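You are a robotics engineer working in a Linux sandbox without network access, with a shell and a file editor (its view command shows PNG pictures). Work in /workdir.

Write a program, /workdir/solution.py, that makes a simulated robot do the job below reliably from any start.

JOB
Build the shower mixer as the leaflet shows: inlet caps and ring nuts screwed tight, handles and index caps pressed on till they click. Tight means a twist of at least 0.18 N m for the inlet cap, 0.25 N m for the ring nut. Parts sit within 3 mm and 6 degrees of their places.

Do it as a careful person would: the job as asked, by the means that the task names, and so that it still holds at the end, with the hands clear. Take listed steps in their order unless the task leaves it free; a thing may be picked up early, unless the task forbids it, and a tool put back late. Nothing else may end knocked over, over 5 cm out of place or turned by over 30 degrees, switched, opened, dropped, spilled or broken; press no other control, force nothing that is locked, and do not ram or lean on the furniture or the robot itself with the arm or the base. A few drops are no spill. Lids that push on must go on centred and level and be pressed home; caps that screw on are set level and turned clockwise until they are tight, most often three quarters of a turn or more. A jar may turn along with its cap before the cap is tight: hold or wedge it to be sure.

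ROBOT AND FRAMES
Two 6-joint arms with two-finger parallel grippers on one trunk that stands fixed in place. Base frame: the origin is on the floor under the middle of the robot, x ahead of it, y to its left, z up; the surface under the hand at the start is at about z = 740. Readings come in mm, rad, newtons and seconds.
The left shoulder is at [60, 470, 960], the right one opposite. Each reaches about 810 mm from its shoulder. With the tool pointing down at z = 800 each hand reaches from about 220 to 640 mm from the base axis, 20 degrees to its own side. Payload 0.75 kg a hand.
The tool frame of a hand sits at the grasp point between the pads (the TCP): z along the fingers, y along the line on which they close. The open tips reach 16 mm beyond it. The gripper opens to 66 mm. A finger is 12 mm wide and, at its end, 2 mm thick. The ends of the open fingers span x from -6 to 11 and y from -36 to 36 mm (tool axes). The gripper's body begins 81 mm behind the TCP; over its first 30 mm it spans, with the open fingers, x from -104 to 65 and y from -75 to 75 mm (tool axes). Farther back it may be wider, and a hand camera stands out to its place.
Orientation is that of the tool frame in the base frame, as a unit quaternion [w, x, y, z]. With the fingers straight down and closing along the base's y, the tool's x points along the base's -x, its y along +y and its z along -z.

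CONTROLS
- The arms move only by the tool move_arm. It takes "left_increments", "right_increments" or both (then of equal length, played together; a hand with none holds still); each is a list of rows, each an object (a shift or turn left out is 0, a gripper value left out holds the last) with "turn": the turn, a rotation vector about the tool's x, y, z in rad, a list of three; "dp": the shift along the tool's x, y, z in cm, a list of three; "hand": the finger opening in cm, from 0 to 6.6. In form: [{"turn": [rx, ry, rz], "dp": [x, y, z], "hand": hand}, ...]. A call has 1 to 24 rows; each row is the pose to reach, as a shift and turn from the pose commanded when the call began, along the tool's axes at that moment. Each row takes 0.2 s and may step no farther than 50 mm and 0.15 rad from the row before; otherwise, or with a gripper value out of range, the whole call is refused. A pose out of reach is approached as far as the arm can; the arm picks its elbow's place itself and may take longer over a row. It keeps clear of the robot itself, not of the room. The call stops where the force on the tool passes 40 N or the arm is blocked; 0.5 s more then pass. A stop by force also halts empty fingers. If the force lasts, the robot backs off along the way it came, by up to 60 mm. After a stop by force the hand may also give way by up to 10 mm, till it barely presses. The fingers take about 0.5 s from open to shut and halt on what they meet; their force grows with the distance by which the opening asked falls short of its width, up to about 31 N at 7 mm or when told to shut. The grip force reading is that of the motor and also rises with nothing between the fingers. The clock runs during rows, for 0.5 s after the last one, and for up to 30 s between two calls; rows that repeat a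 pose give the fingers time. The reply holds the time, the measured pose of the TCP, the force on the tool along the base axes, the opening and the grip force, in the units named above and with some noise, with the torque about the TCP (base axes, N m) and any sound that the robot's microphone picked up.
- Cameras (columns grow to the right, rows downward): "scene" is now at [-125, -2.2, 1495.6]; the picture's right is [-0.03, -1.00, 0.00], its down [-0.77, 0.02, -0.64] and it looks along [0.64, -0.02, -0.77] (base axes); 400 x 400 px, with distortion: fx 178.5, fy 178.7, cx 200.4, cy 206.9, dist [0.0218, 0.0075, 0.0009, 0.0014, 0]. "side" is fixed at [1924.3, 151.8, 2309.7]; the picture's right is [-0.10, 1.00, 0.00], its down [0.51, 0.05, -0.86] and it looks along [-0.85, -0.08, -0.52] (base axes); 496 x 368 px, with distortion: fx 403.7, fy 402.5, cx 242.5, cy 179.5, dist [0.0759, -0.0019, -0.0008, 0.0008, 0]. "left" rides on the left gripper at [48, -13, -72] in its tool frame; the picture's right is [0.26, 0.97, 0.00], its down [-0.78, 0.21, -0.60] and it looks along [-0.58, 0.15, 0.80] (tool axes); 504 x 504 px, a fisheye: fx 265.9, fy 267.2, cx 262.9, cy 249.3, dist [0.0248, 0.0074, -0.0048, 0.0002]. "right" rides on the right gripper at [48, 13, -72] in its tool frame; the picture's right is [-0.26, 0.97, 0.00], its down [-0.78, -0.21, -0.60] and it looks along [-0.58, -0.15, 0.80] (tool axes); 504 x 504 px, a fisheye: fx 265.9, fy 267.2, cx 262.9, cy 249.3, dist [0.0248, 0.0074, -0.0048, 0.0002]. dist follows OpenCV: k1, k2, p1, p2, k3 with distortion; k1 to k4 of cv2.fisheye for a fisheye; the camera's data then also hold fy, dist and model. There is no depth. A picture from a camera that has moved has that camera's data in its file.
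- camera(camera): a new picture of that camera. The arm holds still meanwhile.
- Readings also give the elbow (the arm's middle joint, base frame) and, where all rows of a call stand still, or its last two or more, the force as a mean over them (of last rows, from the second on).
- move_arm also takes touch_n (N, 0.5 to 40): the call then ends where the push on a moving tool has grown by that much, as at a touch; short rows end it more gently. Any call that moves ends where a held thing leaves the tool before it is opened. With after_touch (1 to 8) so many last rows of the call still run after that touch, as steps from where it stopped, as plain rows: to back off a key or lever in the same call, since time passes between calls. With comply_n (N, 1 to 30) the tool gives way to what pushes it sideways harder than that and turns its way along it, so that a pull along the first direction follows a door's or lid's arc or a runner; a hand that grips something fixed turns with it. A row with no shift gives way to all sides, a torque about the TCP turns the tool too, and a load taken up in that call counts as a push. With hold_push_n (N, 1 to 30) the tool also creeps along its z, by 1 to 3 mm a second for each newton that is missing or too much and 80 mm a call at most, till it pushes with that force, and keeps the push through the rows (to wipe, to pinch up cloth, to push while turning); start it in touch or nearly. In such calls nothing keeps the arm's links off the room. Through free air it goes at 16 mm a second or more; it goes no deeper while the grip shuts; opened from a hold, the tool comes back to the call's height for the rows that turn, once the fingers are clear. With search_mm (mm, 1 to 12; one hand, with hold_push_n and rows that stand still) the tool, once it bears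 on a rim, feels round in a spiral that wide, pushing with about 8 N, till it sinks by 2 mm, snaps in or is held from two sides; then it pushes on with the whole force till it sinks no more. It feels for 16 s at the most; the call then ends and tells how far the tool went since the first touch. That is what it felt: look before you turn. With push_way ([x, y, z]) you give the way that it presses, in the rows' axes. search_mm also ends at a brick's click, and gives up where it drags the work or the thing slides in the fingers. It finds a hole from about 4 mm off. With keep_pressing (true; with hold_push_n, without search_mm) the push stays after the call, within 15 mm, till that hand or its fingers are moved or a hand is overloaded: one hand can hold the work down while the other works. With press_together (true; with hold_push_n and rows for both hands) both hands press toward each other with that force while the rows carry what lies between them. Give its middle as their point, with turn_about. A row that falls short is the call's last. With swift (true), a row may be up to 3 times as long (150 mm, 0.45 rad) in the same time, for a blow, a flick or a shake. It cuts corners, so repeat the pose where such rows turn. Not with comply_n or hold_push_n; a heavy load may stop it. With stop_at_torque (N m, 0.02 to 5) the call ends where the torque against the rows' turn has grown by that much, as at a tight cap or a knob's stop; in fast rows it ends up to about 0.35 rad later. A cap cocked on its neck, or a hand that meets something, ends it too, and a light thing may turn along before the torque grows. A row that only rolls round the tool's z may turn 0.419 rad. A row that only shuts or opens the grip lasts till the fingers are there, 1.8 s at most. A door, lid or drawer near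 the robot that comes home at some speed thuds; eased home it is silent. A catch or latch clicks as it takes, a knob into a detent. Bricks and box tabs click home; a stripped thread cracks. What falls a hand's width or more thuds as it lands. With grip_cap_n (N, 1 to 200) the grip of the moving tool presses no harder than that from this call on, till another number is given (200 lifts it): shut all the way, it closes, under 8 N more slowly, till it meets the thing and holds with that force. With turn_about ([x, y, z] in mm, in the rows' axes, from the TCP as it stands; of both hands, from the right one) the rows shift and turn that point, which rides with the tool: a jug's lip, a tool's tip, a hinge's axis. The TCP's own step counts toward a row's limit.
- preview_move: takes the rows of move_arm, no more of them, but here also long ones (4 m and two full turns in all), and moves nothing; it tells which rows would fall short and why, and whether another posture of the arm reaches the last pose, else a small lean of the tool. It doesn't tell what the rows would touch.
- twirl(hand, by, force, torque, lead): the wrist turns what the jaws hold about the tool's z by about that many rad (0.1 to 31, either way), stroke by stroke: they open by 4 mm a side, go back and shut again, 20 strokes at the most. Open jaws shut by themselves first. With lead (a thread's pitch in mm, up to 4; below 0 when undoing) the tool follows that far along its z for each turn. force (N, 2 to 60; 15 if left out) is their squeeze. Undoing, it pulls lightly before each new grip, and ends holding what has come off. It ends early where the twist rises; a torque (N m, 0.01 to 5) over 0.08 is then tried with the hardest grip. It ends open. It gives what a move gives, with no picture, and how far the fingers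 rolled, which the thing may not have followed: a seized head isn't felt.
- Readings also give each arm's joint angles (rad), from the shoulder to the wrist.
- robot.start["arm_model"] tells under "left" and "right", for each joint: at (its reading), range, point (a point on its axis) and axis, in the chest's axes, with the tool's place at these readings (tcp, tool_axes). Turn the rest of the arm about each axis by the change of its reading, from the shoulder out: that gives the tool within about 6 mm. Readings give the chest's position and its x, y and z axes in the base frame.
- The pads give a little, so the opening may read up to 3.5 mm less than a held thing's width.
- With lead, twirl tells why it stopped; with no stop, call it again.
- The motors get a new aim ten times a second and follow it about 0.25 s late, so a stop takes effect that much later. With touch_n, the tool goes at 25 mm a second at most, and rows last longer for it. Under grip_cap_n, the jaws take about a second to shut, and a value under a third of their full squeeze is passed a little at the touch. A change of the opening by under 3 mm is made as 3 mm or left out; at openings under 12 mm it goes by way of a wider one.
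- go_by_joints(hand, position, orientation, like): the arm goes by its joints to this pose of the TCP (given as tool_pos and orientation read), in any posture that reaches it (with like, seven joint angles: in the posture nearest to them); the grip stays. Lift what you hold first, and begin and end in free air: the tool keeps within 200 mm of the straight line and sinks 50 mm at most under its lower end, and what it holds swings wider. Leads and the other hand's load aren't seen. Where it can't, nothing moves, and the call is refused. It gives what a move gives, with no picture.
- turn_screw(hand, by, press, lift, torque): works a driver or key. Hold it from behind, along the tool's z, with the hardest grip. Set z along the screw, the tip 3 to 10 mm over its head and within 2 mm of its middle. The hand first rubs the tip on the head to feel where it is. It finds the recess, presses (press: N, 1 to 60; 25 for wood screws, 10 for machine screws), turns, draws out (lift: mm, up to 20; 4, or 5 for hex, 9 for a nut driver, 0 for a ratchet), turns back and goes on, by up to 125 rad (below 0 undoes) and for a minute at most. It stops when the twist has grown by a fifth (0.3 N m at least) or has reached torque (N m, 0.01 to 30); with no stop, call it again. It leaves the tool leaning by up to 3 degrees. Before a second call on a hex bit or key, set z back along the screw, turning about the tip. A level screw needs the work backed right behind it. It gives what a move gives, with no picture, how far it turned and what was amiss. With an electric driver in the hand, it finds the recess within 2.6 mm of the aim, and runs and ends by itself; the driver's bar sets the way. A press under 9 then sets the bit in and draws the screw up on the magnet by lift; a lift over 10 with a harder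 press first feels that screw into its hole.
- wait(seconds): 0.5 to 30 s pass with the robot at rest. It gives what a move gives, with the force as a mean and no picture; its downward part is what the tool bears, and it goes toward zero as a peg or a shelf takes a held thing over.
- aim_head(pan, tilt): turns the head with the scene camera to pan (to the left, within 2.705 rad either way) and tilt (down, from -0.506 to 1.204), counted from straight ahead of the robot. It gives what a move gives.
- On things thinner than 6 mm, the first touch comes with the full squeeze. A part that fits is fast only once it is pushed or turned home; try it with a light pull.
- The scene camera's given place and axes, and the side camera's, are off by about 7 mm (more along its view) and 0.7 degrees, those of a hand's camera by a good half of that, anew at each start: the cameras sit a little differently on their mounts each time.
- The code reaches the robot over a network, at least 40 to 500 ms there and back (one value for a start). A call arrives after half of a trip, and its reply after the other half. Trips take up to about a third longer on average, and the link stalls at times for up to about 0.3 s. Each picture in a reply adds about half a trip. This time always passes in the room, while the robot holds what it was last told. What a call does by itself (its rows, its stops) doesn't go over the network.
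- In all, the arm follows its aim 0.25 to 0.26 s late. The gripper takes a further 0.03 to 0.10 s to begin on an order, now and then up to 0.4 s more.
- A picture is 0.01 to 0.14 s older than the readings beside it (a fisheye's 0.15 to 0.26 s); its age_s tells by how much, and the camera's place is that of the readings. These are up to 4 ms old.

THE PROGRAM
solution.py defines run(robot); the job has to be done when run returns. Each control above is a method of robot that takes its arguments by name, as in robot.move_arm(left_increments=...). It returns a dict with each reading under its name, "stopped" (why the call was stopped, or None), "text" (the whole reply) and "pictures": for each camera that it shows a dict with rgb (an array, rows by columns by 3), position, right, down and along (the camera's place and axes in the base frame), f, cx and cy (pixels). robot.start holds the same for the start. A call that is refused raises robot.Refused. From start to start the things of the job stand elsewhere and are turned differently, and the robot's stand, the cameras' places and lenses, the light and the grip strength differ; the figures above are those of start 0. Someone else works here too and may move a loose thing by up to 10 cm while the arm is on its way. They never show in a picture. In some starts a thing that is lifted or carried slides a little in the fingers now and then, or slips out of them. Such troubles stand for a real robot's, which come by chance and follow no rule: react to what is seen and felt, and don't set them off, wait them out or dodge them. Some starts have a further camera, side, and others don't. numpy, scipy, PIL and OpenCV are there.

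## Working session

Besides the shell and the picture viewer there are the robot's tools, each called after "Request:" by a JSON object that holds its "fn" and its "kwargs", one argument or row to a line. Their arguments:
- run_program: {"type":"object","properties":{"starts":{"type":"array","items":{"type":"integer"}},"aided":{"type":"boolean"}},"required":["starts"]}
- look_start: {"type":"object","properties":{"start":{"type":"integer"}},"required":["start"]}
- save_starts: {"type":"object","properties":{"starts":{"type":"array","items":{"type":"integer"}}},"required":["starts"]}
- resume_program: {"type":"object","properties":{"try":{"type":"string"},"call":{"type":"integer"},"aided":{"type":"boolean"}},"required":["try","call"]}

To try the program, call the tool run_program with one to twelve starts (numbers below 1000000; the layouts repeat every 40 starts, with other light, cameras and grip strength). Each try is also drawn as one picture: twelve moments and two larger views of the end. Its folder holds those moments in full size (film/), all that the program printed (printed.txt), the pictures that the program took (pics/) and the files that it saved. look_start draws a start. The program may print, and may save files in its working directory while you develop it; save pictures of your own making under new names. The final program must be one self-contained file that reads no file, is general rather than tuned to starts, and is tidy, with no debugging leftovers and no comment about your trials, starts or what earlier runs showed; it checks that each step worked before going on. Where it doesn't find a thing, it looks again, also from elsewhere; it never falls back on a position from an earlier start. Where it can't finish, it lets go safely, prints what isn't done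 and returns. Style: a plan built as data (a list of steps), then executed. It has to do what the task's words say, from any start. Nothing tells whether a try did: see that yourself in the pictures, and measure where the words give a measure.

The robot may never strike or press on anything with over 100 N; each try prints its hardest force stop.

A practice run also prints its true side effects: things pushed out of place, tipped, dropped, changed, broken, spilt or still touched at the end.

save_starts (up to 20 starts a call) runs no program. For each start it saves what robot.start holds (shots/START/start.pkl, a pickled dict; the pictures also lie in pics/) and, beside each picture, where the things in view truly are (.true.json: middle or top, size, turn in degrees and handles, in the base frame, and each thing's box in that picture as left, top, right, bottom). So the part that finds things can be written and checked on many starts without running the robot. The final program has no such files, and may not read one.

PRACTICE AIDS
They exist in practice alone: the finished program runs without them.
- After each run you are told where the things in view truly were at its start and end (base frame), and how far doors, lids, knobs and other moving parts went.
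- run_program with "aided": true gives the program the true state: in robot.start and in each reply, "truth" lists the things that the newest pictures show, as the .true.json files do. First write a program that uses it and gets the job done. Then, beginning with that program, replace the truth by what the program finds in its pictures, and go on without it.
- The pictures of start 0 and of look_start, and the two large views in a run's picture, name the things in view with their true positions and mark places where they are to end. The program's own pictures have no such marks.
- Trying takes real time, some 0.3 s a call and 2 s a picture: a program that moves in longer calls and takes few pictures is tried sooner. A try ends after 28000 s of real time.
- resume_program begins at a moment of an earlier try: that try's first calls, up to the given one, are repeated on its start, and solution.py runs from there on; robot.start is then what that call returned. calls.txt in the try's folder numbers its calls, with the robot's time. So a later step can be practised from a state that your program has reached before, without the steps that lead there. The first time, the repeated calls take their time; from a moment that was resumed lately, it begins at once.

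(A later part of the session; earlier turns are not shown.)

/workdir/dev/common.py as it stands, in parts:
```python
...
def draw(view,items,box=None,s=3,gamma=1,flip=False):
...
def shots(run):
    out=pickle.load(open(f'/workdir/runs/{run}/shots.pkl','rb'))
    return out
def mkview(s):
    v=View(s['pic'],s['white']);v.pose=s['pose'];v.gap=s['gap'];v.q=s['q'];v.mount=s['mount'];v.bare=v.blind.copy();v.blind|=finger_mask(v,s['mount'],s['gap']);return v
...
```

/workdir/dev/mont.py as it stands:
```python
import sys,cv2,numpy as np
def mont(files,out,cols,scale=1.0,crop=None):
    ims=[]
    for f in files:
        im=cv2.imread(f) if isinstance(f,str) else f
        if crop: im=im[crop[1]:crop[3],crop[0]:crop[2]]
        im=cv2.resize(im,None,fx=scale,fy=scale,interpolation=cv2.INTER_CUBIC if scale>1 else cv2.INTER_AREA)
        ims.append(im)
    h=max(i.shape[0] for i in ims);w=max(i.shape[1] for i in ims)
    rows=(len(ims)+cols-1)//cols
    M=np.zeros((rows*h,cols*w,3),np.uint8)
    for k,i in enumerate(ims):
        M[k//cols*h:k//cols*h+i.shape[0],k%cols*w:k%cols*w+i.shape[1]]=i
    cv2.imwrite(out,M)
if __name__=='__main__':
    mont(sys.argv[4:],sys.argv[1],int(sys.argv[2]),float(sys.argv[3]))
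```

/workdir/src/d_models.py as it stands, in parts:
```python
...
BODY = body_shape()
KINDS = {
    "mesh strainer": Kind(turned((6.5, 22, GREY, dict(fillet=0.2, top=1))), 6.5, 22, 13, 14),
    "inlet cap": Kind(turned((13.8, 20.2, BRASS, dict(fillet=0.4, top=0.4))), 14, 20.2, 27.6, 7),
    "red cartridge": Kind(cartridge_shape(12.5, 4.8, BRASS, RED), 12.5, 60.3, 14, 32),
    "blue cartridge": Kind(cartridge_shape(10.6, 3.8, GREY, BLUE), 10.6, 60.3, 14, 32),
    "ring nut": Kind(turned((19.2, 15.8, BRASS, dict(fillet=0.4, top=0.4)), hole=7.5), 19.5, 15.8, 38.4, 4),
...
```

```bash
cd /workdir; cat runs/015_start16/log.txt | grep -v 'held fit\|body fit' | cut -c1-200
```

```text
find inlet cap 0.55 0.67 [498.49 353.16 744.03]
grasp miss [ 1.17 -0.46  1.45]
held gap 26.8 [-0.12  0.38 -0.04  0.39 -0.26  0.  ]
   mate [-1.84 -0.32  4.95] [-0.26  0.63 -2.96] [-0.92  0.46 -3.03] [-11.6  15.9   5.2]
inlet cap: off [0.46 0.04] z [37. 58.] tilt 0 yaw -135.0 body [337.  36.] 3
   bear -10 [ 0.03  0.92 -3.19] [-9.7 14.3 13.4]
   bear -15 [ 0.    0.89 -5.22] [-3.2  3.8 16.9]
inlet cap: off [0.46 0.04] z [37. 58.] tilt 0 yaw -135.0 body [337.  36.] 3
open inlet cap: off [0.46 0.04] z [37. 58.] tilt 0 yaw -135.0 body [337.  36.] 3
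regrip [-0.3  -0.32  0.56]
   gripped 27.3 [ 2.4 -4.3  6.2] [0.21 0.25 0.06]
   roll 1.9 13.73 [0.16 0.14 0.09] 27.1 [ 0.08  0.55 -1.78] [ 0.3 -1.2  4.3]
   roll 0.9 11.05 [-0.03  0.09  0.09] 27.2 [ 0.34  0.22 -1.87] [-3.3  3.5  0.5]
   roll -0.1 8.31 [0.24 0.16 0.06] 27.2 [-0.13 -0.42 -2.28] [ 3.  -6.7  4.2]
   roll -1.1 13.6 [-0.41 -0.13  0.11] 27.2 [-0.73 -0.51 -2.37] [-2.7  5.1  0.9]
   roll -2.1 6.94 [-0.26 -0.08  0.08] 27.2 [-1.01 -0.04 -2.46] [ 0.7 -2.6  1.9]
   roll -2.69 9.68 [0.18 0.28 0.13] 27.2 [-0.92  0.31 -2.65] [ 0.8 -4.4  6.4]
inlet cap: off [0.46 0.04] z [36. 57.] tilt 0 yaw -89.0 body [337.  36.] 3
regrip [ 0.02 -0.14  0.69]
   gripped 27.4 [-3.6  3.9  5.1] [-0.13  0.01 -0.01]
   roll 1.92 8.14 [0.18 0.13 0.12] 27.2 [ 0.29  0.49 -1.3 ] [0.3 0.  4.3]
   roll 0.92 7.85 [0.2  0.19 0.14] 27.2 [ 0.7   0.01 -1.22] [ 3.6 -4.8  6.2]
   roll -0.08 13.25 [0.12 0.13 0.11] 27.2 [ 0.04 -0.79 -1.74] [-0.9 -1.4  4.2]
   roll -1.08 13.04 [ 0.05 -0.02  0.08] 27.2 [-0.71 -0.67 -1.7 ] [-3.2  4.1  5.3]
   roll -2.08 10.31 [-0.36 -0.1   0.06] 27.2 [-1.1  -0.2  -2.06] [-2.2  4.   4.2]
   roll -2.69 6.99 [0.18 0.18 0.04] 27.2 [-0.95  0.38 -2.32] [ 0.7 -3.   5.6]
inlet cap: off [0.46 0.04] z [34. 55.] tilt 0 yaw -44.0 body [337.  36.] 3
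regrip [ 0.39  0.61 -0.67]
   gripped 27.4 [ 5.4 -6.2  0.1] [ 0.21  0.1  -0.02]
   roll 1.9 2.94 [ 0.   -0.13 -0.01] 27.3 [0.34 1.54 0.05] [ 5.8 -5.4 -3.1]
   roll 0.91 6.7 [0.03 0.07 0.11] 27.3 [0.22 0.52 0.13] [ 8.2 -9.3 -1.2]
   roll -0.09 4.04 [-0.27 -0.24  0.02] 27.3 [-0.8  -0.36  0.44] [ 4.  -4.6 -2.6]
   roll -1.09 10.06 [-0.23 -0.02  0.11] 27.3 [-2.15 -0.28 -0.02] [ 4.7 -6.7 -1.1]
   roll -2.09 5.93 [-0.05 -0.13  0.02] 27.3 [-2.66  0.92 -0.12] [ 0.9 -3.2 -0.7]
   roll -2.69 7.09 [-0.06 -0.07  0.03] 27.3 [-2.47  1.47 -0.04] [ 1.  -1.3  1.1]
inlet cap: off [-0.54  0.09] z [33. 54.] tilt 0 yaw 2.0 body [337.  37.] 3
regrip [-0.28 -0.01  0.21]
   gripped 27.4 [-0.6 -1.3  2.8] [0.01 0.1  0.02]
   roll 1.91 8.24 [-0.28 -0.16  0.1 ] 27.3 [-1.39  0.94 -1.59] [-0.7  0.6  0.2]
   roll 0.91 9.47 [-0.38 -0.19  0.01] 27.3 [-1.35  0.79 -1.81] [-3.2  3.7 -2.7]
   roll -0.09 6.15 [ 0.11  0.02 -0.01] 27.2 [-2.33  2.6  -2.01] [-2.5  2.5  2.1]
   roll -1.1 0.2 [0.03 0.08 0.1 ] 25.4 [ 2.62  7.3  -2.32] [-0.4  6.   2.6]
   call 248 move_arm {'stop_at_torque': 0.12} | stopped in row 8 (left hand): the held thing left the tool; the commanded pose is now the measured one
   roll -2.09 0.0 [-0.26 -0.19 -0.05] 0.0 [10.79  5.72 -0.68] [-4.7  5.8 -0.7]
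inlet cap: off [-0.35 -0.61] z [33. 54.] tilt 0 yaw -142.0 body [332.  41.] 7
   tight -2.11 16.7 [0.18 0.18 0.09] 0.0
   tight -2.14 11.92 [-0.01 -0.07 -0.04] 0.0
   tight -2.18 5.34 [ 0.01 -0.07  0.  ] 0.0
   tight -2.2 9.83 [-0.22 -0.18 -0.03] 0.0
   tight -2.24 4.79 [-0.23 -0.21 -0.08] 0.0
   tight -2.26 10.12 [-0.14 -0.18 -0.06] 0.0
   tight -2.3 0.01 [-0.1  -0.17 -0.04] 0.0
   tight -2.32 12.83 [0.08 0.14 0.09] 0.0
   tight -2.35 9.19 [-0.18 -0.17 -0.01] 0.0
   tight -2.38 11.23 [-0.19 -0.17 -0.01] 0.0
   tight -2.42 4.58 [ 0.02 -0.13 -0.04] 0.0
   tight -2.45 8.5 [ 0.05 -0.03 -0.04] 0.0
   tight -2.48 4.01 [0.09 0.02 0.01] 0.0
   tight -2.51 2.12 [-0.02 -0.1   0.  ] 0.0
inlet cap: off [-0.35 -0.61] z [33. 54.] tilt 0 yaw -142.0 body [332.  41.] 7
DONE inlet cap: off [-0.35 -0.61] z [33. 54.] tilt 0 yaw -142.0 body [332.  41.] 7
find inlet cap 0.67 0.77 [493.71 291.21 743.76]
grasp miss [-2.83  0.37 -1.15]
held gap 26.9 [-0.03  0.54  0.25 -0.1  -0.25  0.  ]
   mate [-1.44  0.41  5.61] [3.07 1.2  0.05] [ 3.42  0.1  -1.49] [-12.   18.1   4.1]
inlet cap: off [ 4.43 -5.59] z [34. 64.] tilt 14 yaw -133.0 body [330.  43.] 5
   bear -10 [ 0.8  -3.41 -4.17] [ 4.  -9.9 12.5]
   bear -15 [ 1.29 -3.99 -8.39] [ 1.  -6.2  8.9]
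   bear -20 [  1.69  -4.27 -11.05] [  3.6 -10.8  15.8]
inlet cap: off [ 2.53 -4.42] z [34. 63.] tilt 14 yaw -139.0 body [330.  43.] 5
open inlet cap: off [-0.11 -0.17] z [37. 58.] tilt 0 yaw -131.0 body [330.  43.] 5
regrip [ 0.37 -1.87  1.88]
   gripped 27.1 [ 0.8 -4.5 -0.1] [-0.01  0.01  0.03]
   roll 1.9 6.42 [-0.26 -0.22  0.02] 27.2 [-3.94  1.51 -0.69] [-4.   4.2 -5.4]
   roll 0.92 17.25 [-0.34 -0.04  0.08] 27.1 [-3.87  2.   -0.4 ] [-5.3  6.8 -3.8]
   roll -0.09 10.89 [-0.2  -0.22  0.  ] 27.1 [-3.07  2.3  -0.23] [-6.3  7.5 -1.8]
   roll -1.1 4.41 [0.31 0.   0.03] 27.1 [-2.54  2.49 -0.43] [  4.9 -11.3  -0.3]
   roll -2.09 10.82 [-0.2  -0.03  0.07] 27.1 [-2.16  2.05  1.14] [-4.6  7.4 -7.7]
   roll -2.69 13.91 [0.21 0.1  0.06] 27.1 [-2.27  1.57  1.07] [  3.8 -10.2  -4.5]
inlet cap: off [ 0.06 -0.27] z [36. 57.] tilt 0 yaw -91.0 body [330.  43.] 6
regrip [-0.31 -0.44 -0.57]
   gripped 27.1 [  6.5 -14.6  -0.2] [0.31 0.11 0.02]
   roll 1.91 8.76 [-0.23 -0.13  0.09] 26.2 [-6.55 -2.08  1.12] [-4.8  1.6 -0.7]
   roll 0.91 10.33 [0.24 0.21 0.08] 26.3 [-5.87  1.    1.23] [-3.   0.6  2.2]
   roll -0.08 13.18 [0.25 0.17 0.07] 26.7 [-2.06  3.    1.42] [-2.7  5.1  0.1]
   roll -1.08 13.39 [ 0.26 -0.04  0.03] 26.6 [1.73 2.99 1.9 ] [-1.3  4.5 -0.5]
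   roll -2.08 12.95 [-0.34 -0.29  0.06] 26.4 [ 3.56 -0.05  3.07] [ 0.   2.  -8.9]
   roll -2.69 10.04 [-0.36 -0.27 -0.02] 26.3 [ 2.16 -2.14  3.71] [-1.3  1.9 -8.3]
inlet cap: off [ 0.06 -0.27] z [35. 56.] tilt 0 yaw 35.0 body [331.  41.] 6
regrip [-0.15  0.13  0.18]
   gripped 27.4 [ 3.2 -6.5  4.6] [0.15 0.24 0.05]
   roll 1.92 14.78 [-0.13 -0.01  0.09] 27.4 [-1.81  0.56 -1.94] [-0.7  1.5  2.9]
   roll 0.92 12.93 [0.04 0.09 0.08] 27.4 [-1.79  0.39 -2.24] [ 2.5 -5.   3.3]
   roll -0.08 11.23 [0.09 0.02 0.06] 27.4 [-1.78  0.54 -2.36] [-1.5  2.5  2.3]
   roll -1.08 11.01 [-0.21 -0.08  0.05] 27.4 [-1.79  0.57 -2.85] [-2.6  2.   2.5]
   roll -2.08 10.98 [-0.16  0.    0.05] 27.4 [-1.77  0.53 -2.77] [-2.4  2.6 -0.4]
   roll -2.69 13.48 [-0.09  0.06  0.07] 27.4 [-1.8   0.48 -2.86] [-1.1  1.   0.1]
inlet cap: off [ 0.06 -0.27] z [34. 55.] tilt 0 yaw 76.0 body [331.  41.] 6
regrip [0.47 0.26 1.63]
   gripped 27.1 [  7.  -13.9  -1.5] [0.12 0.18 0.06]
   roll 1.9 5.49 [-0.25 -0.2   0.  ] 27.1 [-2.92 -1.24 -1.19] [-0.4 -3.4 -0.4]
   roll 0.91 12.7 [0.31 0.27 0.11] 27.1 [-3.41  0.61 -1.82] [  5.9 -14.4  -0.4]
   roll -0.09 12.41 [0.26 0.18 0.08] 27.1 [-2.12  1.47 -1.67] [ 2.3 -5.5  0. ]
   roll -1.1 5.79 [ 0.08 -0.06 -0.02] 27.1 [-0.86  1.49 -1.77] [ 1.5 -2.5 -1.1]
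   roll -2.09 12.83 [-0.25 -0.07  0.1 ] 27.2 [-0.07  0.38  0.07] [-4.5  8.8 -0.3]
   roll -2.68 17.03 [0.   0.12 0.1 ] 24.3 [ 3.31 -3.24  1.2 ] [ 11.1 -17.9  -5.1]
inlet cap: off [-0.02  0.83] z [33. 54.] tilt 0 yaw 148.0 body [330.  42.] 5
DONE inlet cap: off [-0.11 -0.17] z [33. 54.] tilt 0 yaw 148.0 body [330.  43.] 5
CHECKPOINT caps 423
find red cartridge 0.75 0.7 [613.22 392.87 743.71]
grasp miss [ 0.43 -0.27  0.79]
held gap 12.8 [ 0.84 -0.14  1.06 -0.5  -0.14  0.  ]
   mate [2.42 0.73 2.84] [-0.14  1.7  -3.09] [ 1.26  1.06 -1.05] [-7.5 16.   5.6]
   bear -10 [ 3.44 -3.44 -4.46] [-0.9  1.2  2.3]
   bear -15 [  3.02  -2.11 -11.86] [ 1.8 -4.3  3.9]
   bear -20 [  2.4   -1.87 -16.65] [ 2.3 -4.8  5.2]
   bear -25 [  2.11  -2.03 -18.27] [ 1.3 -2.1  9.1]
   bear -30 [  1.53  -0.89 -26.5 ] [-1.6  2.1  8. ]
   bear -35 [  1.54  -1.23 -26.58] [-5.1  5.4 13.3]
red cartridge: off [ 0.72 -1.41] z [30. 92.] tilt 3 yaw 95.0 body [330.  43.] 5
DONE red cartridge: off [-1.18 -0.24] z [30. 91.] tilt 0 yaw 95.0 body [330.  43.] 5
find blue cartridge 0.74 0.65 [567.01 380.49 743.41]
grasp miss [-0.46  0.05 -0.7 ]
held gap 12.7 [-0.23 -0.39 -0.07 -0.69  0.03  0.  ]
   mate [ 4.15 -0.31  4.22] [ 0.2   0.22 -2.34] [ 1.37  1.24 -1.6 ] [-10.8  14.8   1. ]
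   bear -10 [ 1.75 -1.22 -8.31] [ 0.3 -3.7  3.7]
   bear -15 [  1.89  -1.24 -13.63] [ 1.4 -3.1  4. ]
   bear -20 [  1.26  -0.65 -19.66] [-7.1  8.9  1.7]
   bear -25 [  1.35  -0.9  -22.74] [-0.5  0.7  3.9]
   bear -30 [  1.19  -0.88 -26.52] [ 0.5 -1.1  7.5]
   bear -35 [  1.62  -1.41 -27.45] [-1.7  1.6 16.1]
blue cartridge: off [ 0.1  -0.67] z [30. 92.] tilt 2 yaw -53.0 body [330.  43.] 5
DONE blue cartridge: off [-0.89 -0.58] z [30. 91.] tilt 0 yaw -53.0 body [330.  43.] 5
CHECKPOINT cartridges 493
find ring nut 0.87 0.7 [663.78 410.9  744.01]
grasp miss [-1.88  0.29 -5.35]
held gap 38.3 [-0.2   0.04  0.55 -0.2  -0.75 -0.  ]
   mate [-3.15  1.09  2.83] [3.95 2.16 1.29] [3.95 2.35 1.45] [-9.3 17.2  6.5]
ring nut: off [ 1.54 -3.49] z [58. 79.] tilt 9 yaw -151.0 body [330.  43.] 5
   bear -10 [ 3.09 -2.52 -0.76] [-4.3  5.1 12.4]
ring nut: off [ 0.63 -2.4 ] z [54. 80.] tilt 16 yaw -150.0 body [330.  43.] 5
open ring nut: off [-0.28 -1.32] z [55. 78.] tilt 11 yaw -150.0 body [330.  43.] 5
regrip [ 0.48 -0.1  -0.8 ]
   gripped 36.9 [ 3.3 -2.9  0. ] [-0.29 -0.11  0.01]
   roll 1.9 11.25 [-0.35 -0.09  0.06] 36.9 [-0.55  0.42  3.41] [0.4 0.  0.6]
   roll 0.89 8.88 [-0.1  -0.05  0.02] 36.7 [-0.58  0.25  3.64] [ 2.7 -4.   0.2]
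   roll -0.11 8.87 [-0.01 -0.07  0.02] 36.7 [-0.29  0.62  3.92] [ 2.7 -4.5 -0.2]
   roll -1.11 9.18 [-0.06  0.02  0.1 ] 36.7 [-0.19  0.36  4.53] [ 1.9 -1.1 -4. ]
   roll -2.11 7.1 [0.08 0.   0.  ] 36.7 [-0.71  0.44  4.93] [ 2.1 -3.4 -3.8]
   roll -2.69 11.79 [-0.02 -0.12  0.01] 36.7 [-0.87  0.27  5.24] [ 1.3 -1.6 -4.7]
ring nut: off [-1.18 -0.24] z [53. 71.] tilt 3 yaw -111.0 body [330.  43.] 5
regrip [ 0.16 -0.05  1.78]
   gripped 37.8 [-0.5  1.2  0.4] [-0.09 -0.09  0.03]
   roll 1.9 10.26 [-0.17 -0.24  0.04] 37.8 [-0.76 -0.68 -0.81] [ 0.1 -0.6  0.1]
   roll 0.91 13.44 [0.02 0.09 0.06] 37.8 [-0.98  0.46 -0.83] [ 0.9 -3.5  0.1]
   roll -0.1 9.34 [0.18 0.11 0.07] 38.0 [-0.46  1.07 -0.62] [-0.1  2.1 -1.5]
   roll -1.1 11.92 [0.33 0.13 0.04] 38.0 [ 0.53  0.88 -0.46] [ 4.1 -6.4 -0.2]
   roll -2.1 7.29 [0.17 0.09 0.03] 37.0 [0.74 0.26 0.3 ] [ 3.4 -6.   0.5]
   roll -2.69 13.59 [0.21 0.08 0.06] 36.9 [ 0.65 -0.2   0.28] [ 2.3 -4.6 -0.3]
ring nut: off [-0.19 -0.32] z [50. 66.] tilt 0 yaw -71.0 body [330.  43.] 5
regrip [-0.79  0.64  0.24]
   gripped 37.7 [-2.6  3.8  3.2] [-0.05  0.11 -0.06]
   roll 1.91 11.36 [0.28 0.02 0.05] 37.5 [ 0.44  0.49 -0.29] [ 2.2 -4.5  5.1]
   roll 0.92 18.48 [0.08 0.08 0.18] 37.5 [ 0.46 -0.13 -0.3 ] [1.1 0.1 2.8]
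   roll -0.09 10.17 [-0.32 -0.13  0.14] 37.2 [-0.14 -0.25 -0.6 ] [-3.2  6.6 -1. ]
   roll -1.09 12.68 [0.17 0.06 0.06] 37.1 [-0.37 -0.02 -0.67] [ 0.8 -2.1  3.3]
   roll -2.09 12.89 [-0.02 -0.01  0.09] 37.1 [-0.35  0.17 -0.85] [-0.1  0.3  2.3]
   roll -2.69 10.18 [ 0.11 -0.05  0.08] 37.0 [-0.23  0.26 -1.08] [-2.4  1.1  1.8]
ring nut: off [-0.19 -0.32] z [49. 65.] tilt 0 yaw -35.0 body [330.  43.] 5
regrip [0.57 0.02 0.09]
   gripped 36.7 [  6.7 -12.1   1.1] [ 0.23  0.14 -0.01]
   call 590 move_arm {'stop_at_torque': 0.12} | stopped in row 7 (left hand): the held thing left the tool; the commanded pose is now the measured one
   roll 1.97 0.0 [ 0.24  0.11 -0.07] 13.8 [-0.1   0.94  2.32] [ 3.2 -5.4 -0.4]
ring nut: off [-0.19 -0.32] z [49. 65.] tilt 0 yaw -86.0 body [330.  43.] 5
   tight 1.95 6.68 [-0.26 -0.09  0.01] 12.8
   tight 1.92 2.34 [-0.16 -0.04  0.03] 12.8
   tight 1.88 1.3 [-0.31 -0.13  0.06] 12.8
   tight 1.86 5.59 [-0.32 -0.12  0.03] 12.8
   tight 1.83 2.19 [-0.13 -0.06  0.06] 12.8
   tight 1.8 9.03 [-0.19 -0.12  0.01] 12.8
   tight 1.77 2.27 [-0.17 -0.08  0.  ] 12.8
   tight 1.74 6.46 [-0.31 -0.1   0.03] 12.8
   tight 1.71 5.37 [-0.28 -0.13  0.02] 12.8
   tight 1.68 2.31 [-0.29 -0.16  0.02] 12.8
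   tight 1.65 11.35 [-0.27 -0.13  0.02] 12.8
   tight 1.62 9.61 [-0.25 -0.18  0.03] 12.8
   tight 1.59 9.43 [-0.31 -0.1   0.04] 12.8
   tight 1.56 6.43 [-0.23 -0.11  0.08] 12.8
ring nut: off [-0.19 -0.32] z [49. 65.] tilt 0 yaw -86.0 body [330.  43.] 5
DONE ring nut: off [-0.19 -0.32] z [49. 65.] tilt 0 yaw -86.0 body [330.  43.] 5
find ring nut 0.93 0.8 [656.7  320.96 743.95]
grasp miss [ 0.57 -0.3   1.9 ]
held gap 37.6 [-0.01  0.81  0.52  0.75  0.35  0.  ]
   mate [-2.92  0.11  2.53] [ 0.52 -0.08 -6.63] [ 0.14 -0.18 -6.55] [-8.9 11.6 -0.3]
ring nut: off [-0.89 -0.58] z [51. 67.] tilt 0 yaw -135.0 body [330.  43.] 5
   bear -10 [ 0.14 -0.49 -7.2 ] [ 2.4 -5.4 12.5]
   bear -15 [ 0.4  -0.76 -7.74] [-0.1 -4.2 16.1]
ring nut: off [-0.89 -0.58] z [51. 67.] tilt 0 yaw -135.0 body [330.  43.] 5
open ring nut: off [ 0.1  -0.67] z [51. 67.] tilt 0 yaw -135.0 body [330.  43.] 5
regrip [-0.7   2.34 -2.08]
   gripped 38.3 [-6.   9.7  0.6] [-0.24 -0.05 -0.03]
   roll 1.9 9.53 [-0.12 -0.03  0.08] 38.3 [-2.57 -3.51  2.44] [-6.4  7.3  3.8]
   roll 0.9 5.93 [0.17 0.15 0.04] 38.3 [-2.15 -0.84  1.85] [-9.9 13.6  3.8]
   roll -0.1 6.15 [0.15 0.14 0.09] 38.4 [-0.33 -0.1   1.68] [-8.6 10.9  4.1]
   roll -1.1 1.88 [ 0.14 -0.01  0.08] 38.5 [-0.82 -2.15  1.03] [-3.7  3.4  3.7]
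   roll -2.09 13.56 [0.13 0.1  0.12] 38.5 [-1.65 -1.05  0.7 ] [-5.7  7.7  4.5]
   roll -2.69 6.82 [0.34 0.08 0.04] 38.6 [-0.55 -0.57  0.67] [-5.7  8.1  2.7]
ring nut: off [0.19 0.32] z [50. 66.] tilt 0 yaw -81.0 body [330.  42.] 5
regrip [-0.03  0.08  0.66]
   gripped 38.2 [ 3.6 -4.3 -0.9] [ 0.04 -0.12 -0.01]
   roll 1.9 2.16 [0.15 0.04 0.07] 38.2 [ 0.14 -0.05 -0.55] [ 4.6 -7.  -1.3]
   roll 0.9 9.15 [0.2  0.11 0.07] 38.2 [ 0.36 -0.39 -0.6 ] [  8.5 -11.2   0.4]
   roll -0.1 9.14 [0.03 0.08 0.06] 38.2 [-0.15 -0.6  -0.51] [ 5.  -7.7 -1.5]
   roll -1.09 12.52 [0.04 0.1  0.08] 38.1 [-0.27 -0.25 -0.18] [ 2.4 -3.6 -1.7]
   roll -2.1 11.49 [0.31 0.21 0.12] 38.1 [-0.05 -0.35 -0.18] [ 10.1 -13.3  -0.7]
   roll -2.69 11.43 [0.15 0.12 0.08] 38.1 [-0.19 -0.29 -0.27] [  8.3 -10.7  -0.4]
ring nut: off [0.19 0.32] z [49. 65.] tilt 0 yaw -38.0 body [330.  42.] 5
regrip [-0.31  0.24 -0.17]
   gripped 38.0 [ 5.4 -7.1  3.6] [ 0.13  0.27 -0.03]
   roll 1.9 7.24 [-0.29 -0.17  0.06] 38.0 [ 0.03 -0.09 -0.46] [-4.6  7.3 -0.8]
   roll 0.9 7.02 [-0.31 -0.07  0.11] 38.0 [ 0.09 -0.25 -0.69] [-2.3  4.3  0. ]
   roll -0.1 7.44 [-0.12 -0.08  0.12] 38.0 [ 0.01 -0.43 -1.02] [-1.4  1.   1.3]
   roll -1.1 9.53 [-0.37 -0.2   0.06] 38.0 [-0.09 -0.33 -1.11] [-5.5  7.3 -0.2]
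   roll -2.1 1.23 [0.2  0.22 0.09] 38.0 [-0.08 -0.33 -1.31] [ 3.3 -5.5  1.5]
   roll -2.7 3.12 [0.14 0.11 0.1 ] 38.0 [-0.07 -0.33 -1.4 ] [-0.6 -1.   1.6]
ring nut: off [0.19 0.32] z [48. 64.] tilt 0 yaw 3.0 body [330.  42.] 5
regrip [ 0.51  0.17 -1.35]
   gripped 38.1 [-5.1  6.1 -1. ] [-0.3  -0.32 -0.05]
   roll 1.89 3.08 [-0.13  0.08  0.12] 38.0 [0.61 0.67 0.8 ] [-3.3  5.6  0. ]
   roll 0.89 7.78 [-0.3  -0.19  0.09] 38.0 [ 0.58 -0.04  0.72] [-1.2  4.8  0.6]
   roll -0.11 11.49 [-0.24 -0.15  0.23] 38.4 [-0.77  0.75  0.77] [-1.   2.5  1.6]
   roll -1.11 11.02 [-0.09 -0.01  0.17] 35.4 [ 4.56  8.   -0.68] [-3.  11.5  1.9]
   call 713 move_arm {'stop_at_torque': 0.12} | stopped in row 5 (left hand): the held thing left the tool; the commanded pose is now the measured one
   roll -1.75 0.0 [ 0.06  0.01 -0.04] 10.9 [15.38  9.65  0.26] [ 1.9 -0.7 -1. ]
ring nut: off [-0.81  0.41] z [47. 63.] tilt 0 yaw -164.0 body [327.  43.] 5
   tight -1.77 10.64 [0.24 0.16 0.08] 0.0
   tight -1.8 7.6 [0.18 0.19 0.05] 0.0
   tight -1.84 4.13 [0.21 0.06 0.04] 0.0
   tight -1.87 5.84 [0.22 0.13 0.01] 0.0
   tight -1.9 7.17 [0.25 0.12 0.01] 0.0
   tight -1.92 8.54 [0.23 0.13 0.04] 0.0
   tight -1.95 11.17 [-0.33 -0.12  0.03] 0.0
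   tight -1.98 7.89 [-0.29 -0.21  0.03] 0.0
   tight -2.01 8.25 [-0.2  -0.24 -0.03] 0.0
   tight -2.05 5.1 [0.35 0.11 0.03] 0.0
   tight -2.08 3.03 [-0.24 -0.24 -0.03] 0.0
   tight -2.1 11.46 [-0.13 -0.01  0.04] 0.0
   tight -2.13 11.02 [-0.06 -0.11 -0.03] 0.0
   tight -2.16 11.56 [-0.05 -0.13 -0.03] 0.0
ring nut: off [ 0.19 -0.41] z [47. 63.] tilt 0 yaw -163.0 body [326.  44.] 6
DONE ring nut: off [ 0.19 -0.41] z [47. 63.] tilt 0 yaw -163.0 body [326.  44.] 6
CHECKPOINT nuts 738
```

```bash
cd /workdir && grep 'fit\|^find' runs/015_start16/log.txt | cut -c1-100; cd dev; cat > v2.py <<'E'
from common import *
S=shots(sys.argv[1]);ims=[]
for s in S:
    if s['tag'].startswith(sys.argv[2]):
        v=mkview(s);it=[(BODY if n=='body' else KINDS[n].shape,T) for n,T in s['fits']]
        ims.append(draw(v,it,(60,20,460,400),1.3))
mont(ims[int(sys.argv[3]):int(sys.argv[4])],'m.png',3)
E
python3 v2.py 015_start16 bring 2 11
```

```text
find inlet cap 0.55 0.67 [498.49 353.16 744.03]
   held fit 0.76 52
   held fit 0.23 58
   body fit 0.65 449 [ 1.32  0.16 -0.23  0.    0.   -0.28]
   held fit 0.24 59
   body fit 0.64 420 [-0.18  0.02 -0.04  0.    0.   -0.05]
find inlet cap 0.67 0.77 [493.71 291.21 743.76]
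   held fit 0.64 59
   held fit 0.55 58
   body fit 0.19 600 [-3.39  1.94  0.11  0.    0.    1.01]
   held fit 0.53 59
   body fit 0.63 500 [-3.18  2.23  0.21  0.    0.    3.36]
find red cartridge 0.75 0.7 [613.22 392.87 743.71]
   held fit 0.53 133
   held fit 0.39 133
   body fit 0.51 527 [-1.82  2.4  -0.39  0.    0.   -1.91]
   held fit 0.38 136
   body fit 0.45 487 [0.19 0.08 0.   0.   0.   0.09]
find blue cartridge 0.74 0.65 [567.01 380.49 743.41]
   held fit 0.64 131
   held fit 0.66 132
   body fit 0.41 738 [ 0.27 -0.83  0.11  0.    0.   -0.25]
   held fit 0.64 132
   body fit 0.42 718 [-0.28  0.04 -0.44  0.    0.    0.03]
find ring nut 0.87 0.7 [663.78 410.9  744.01]
   held fit 0.64 106
   held fit 0.56 103
   body fit 0.5 584 [-0.14  0.96  0.27  0.    0.    0.28]
   held fit 0.24 111
   body fit 0.44 445 [-0.02 -0.24  0.82  0.    0.   -0.11]
find ring nut 0.93 0.8 [656.7  320.96 743.95]
   held fit 0.67 96
   held fit 0.66 95
   body fit 0.3 664 [ 0.3  -0.68  0.12  0.    0.   -0.1 ]
   held fit 0.63 94
   body fit 0.3 480 [ 0.3   0.36  0.18  0.    0.   -0.02]
```

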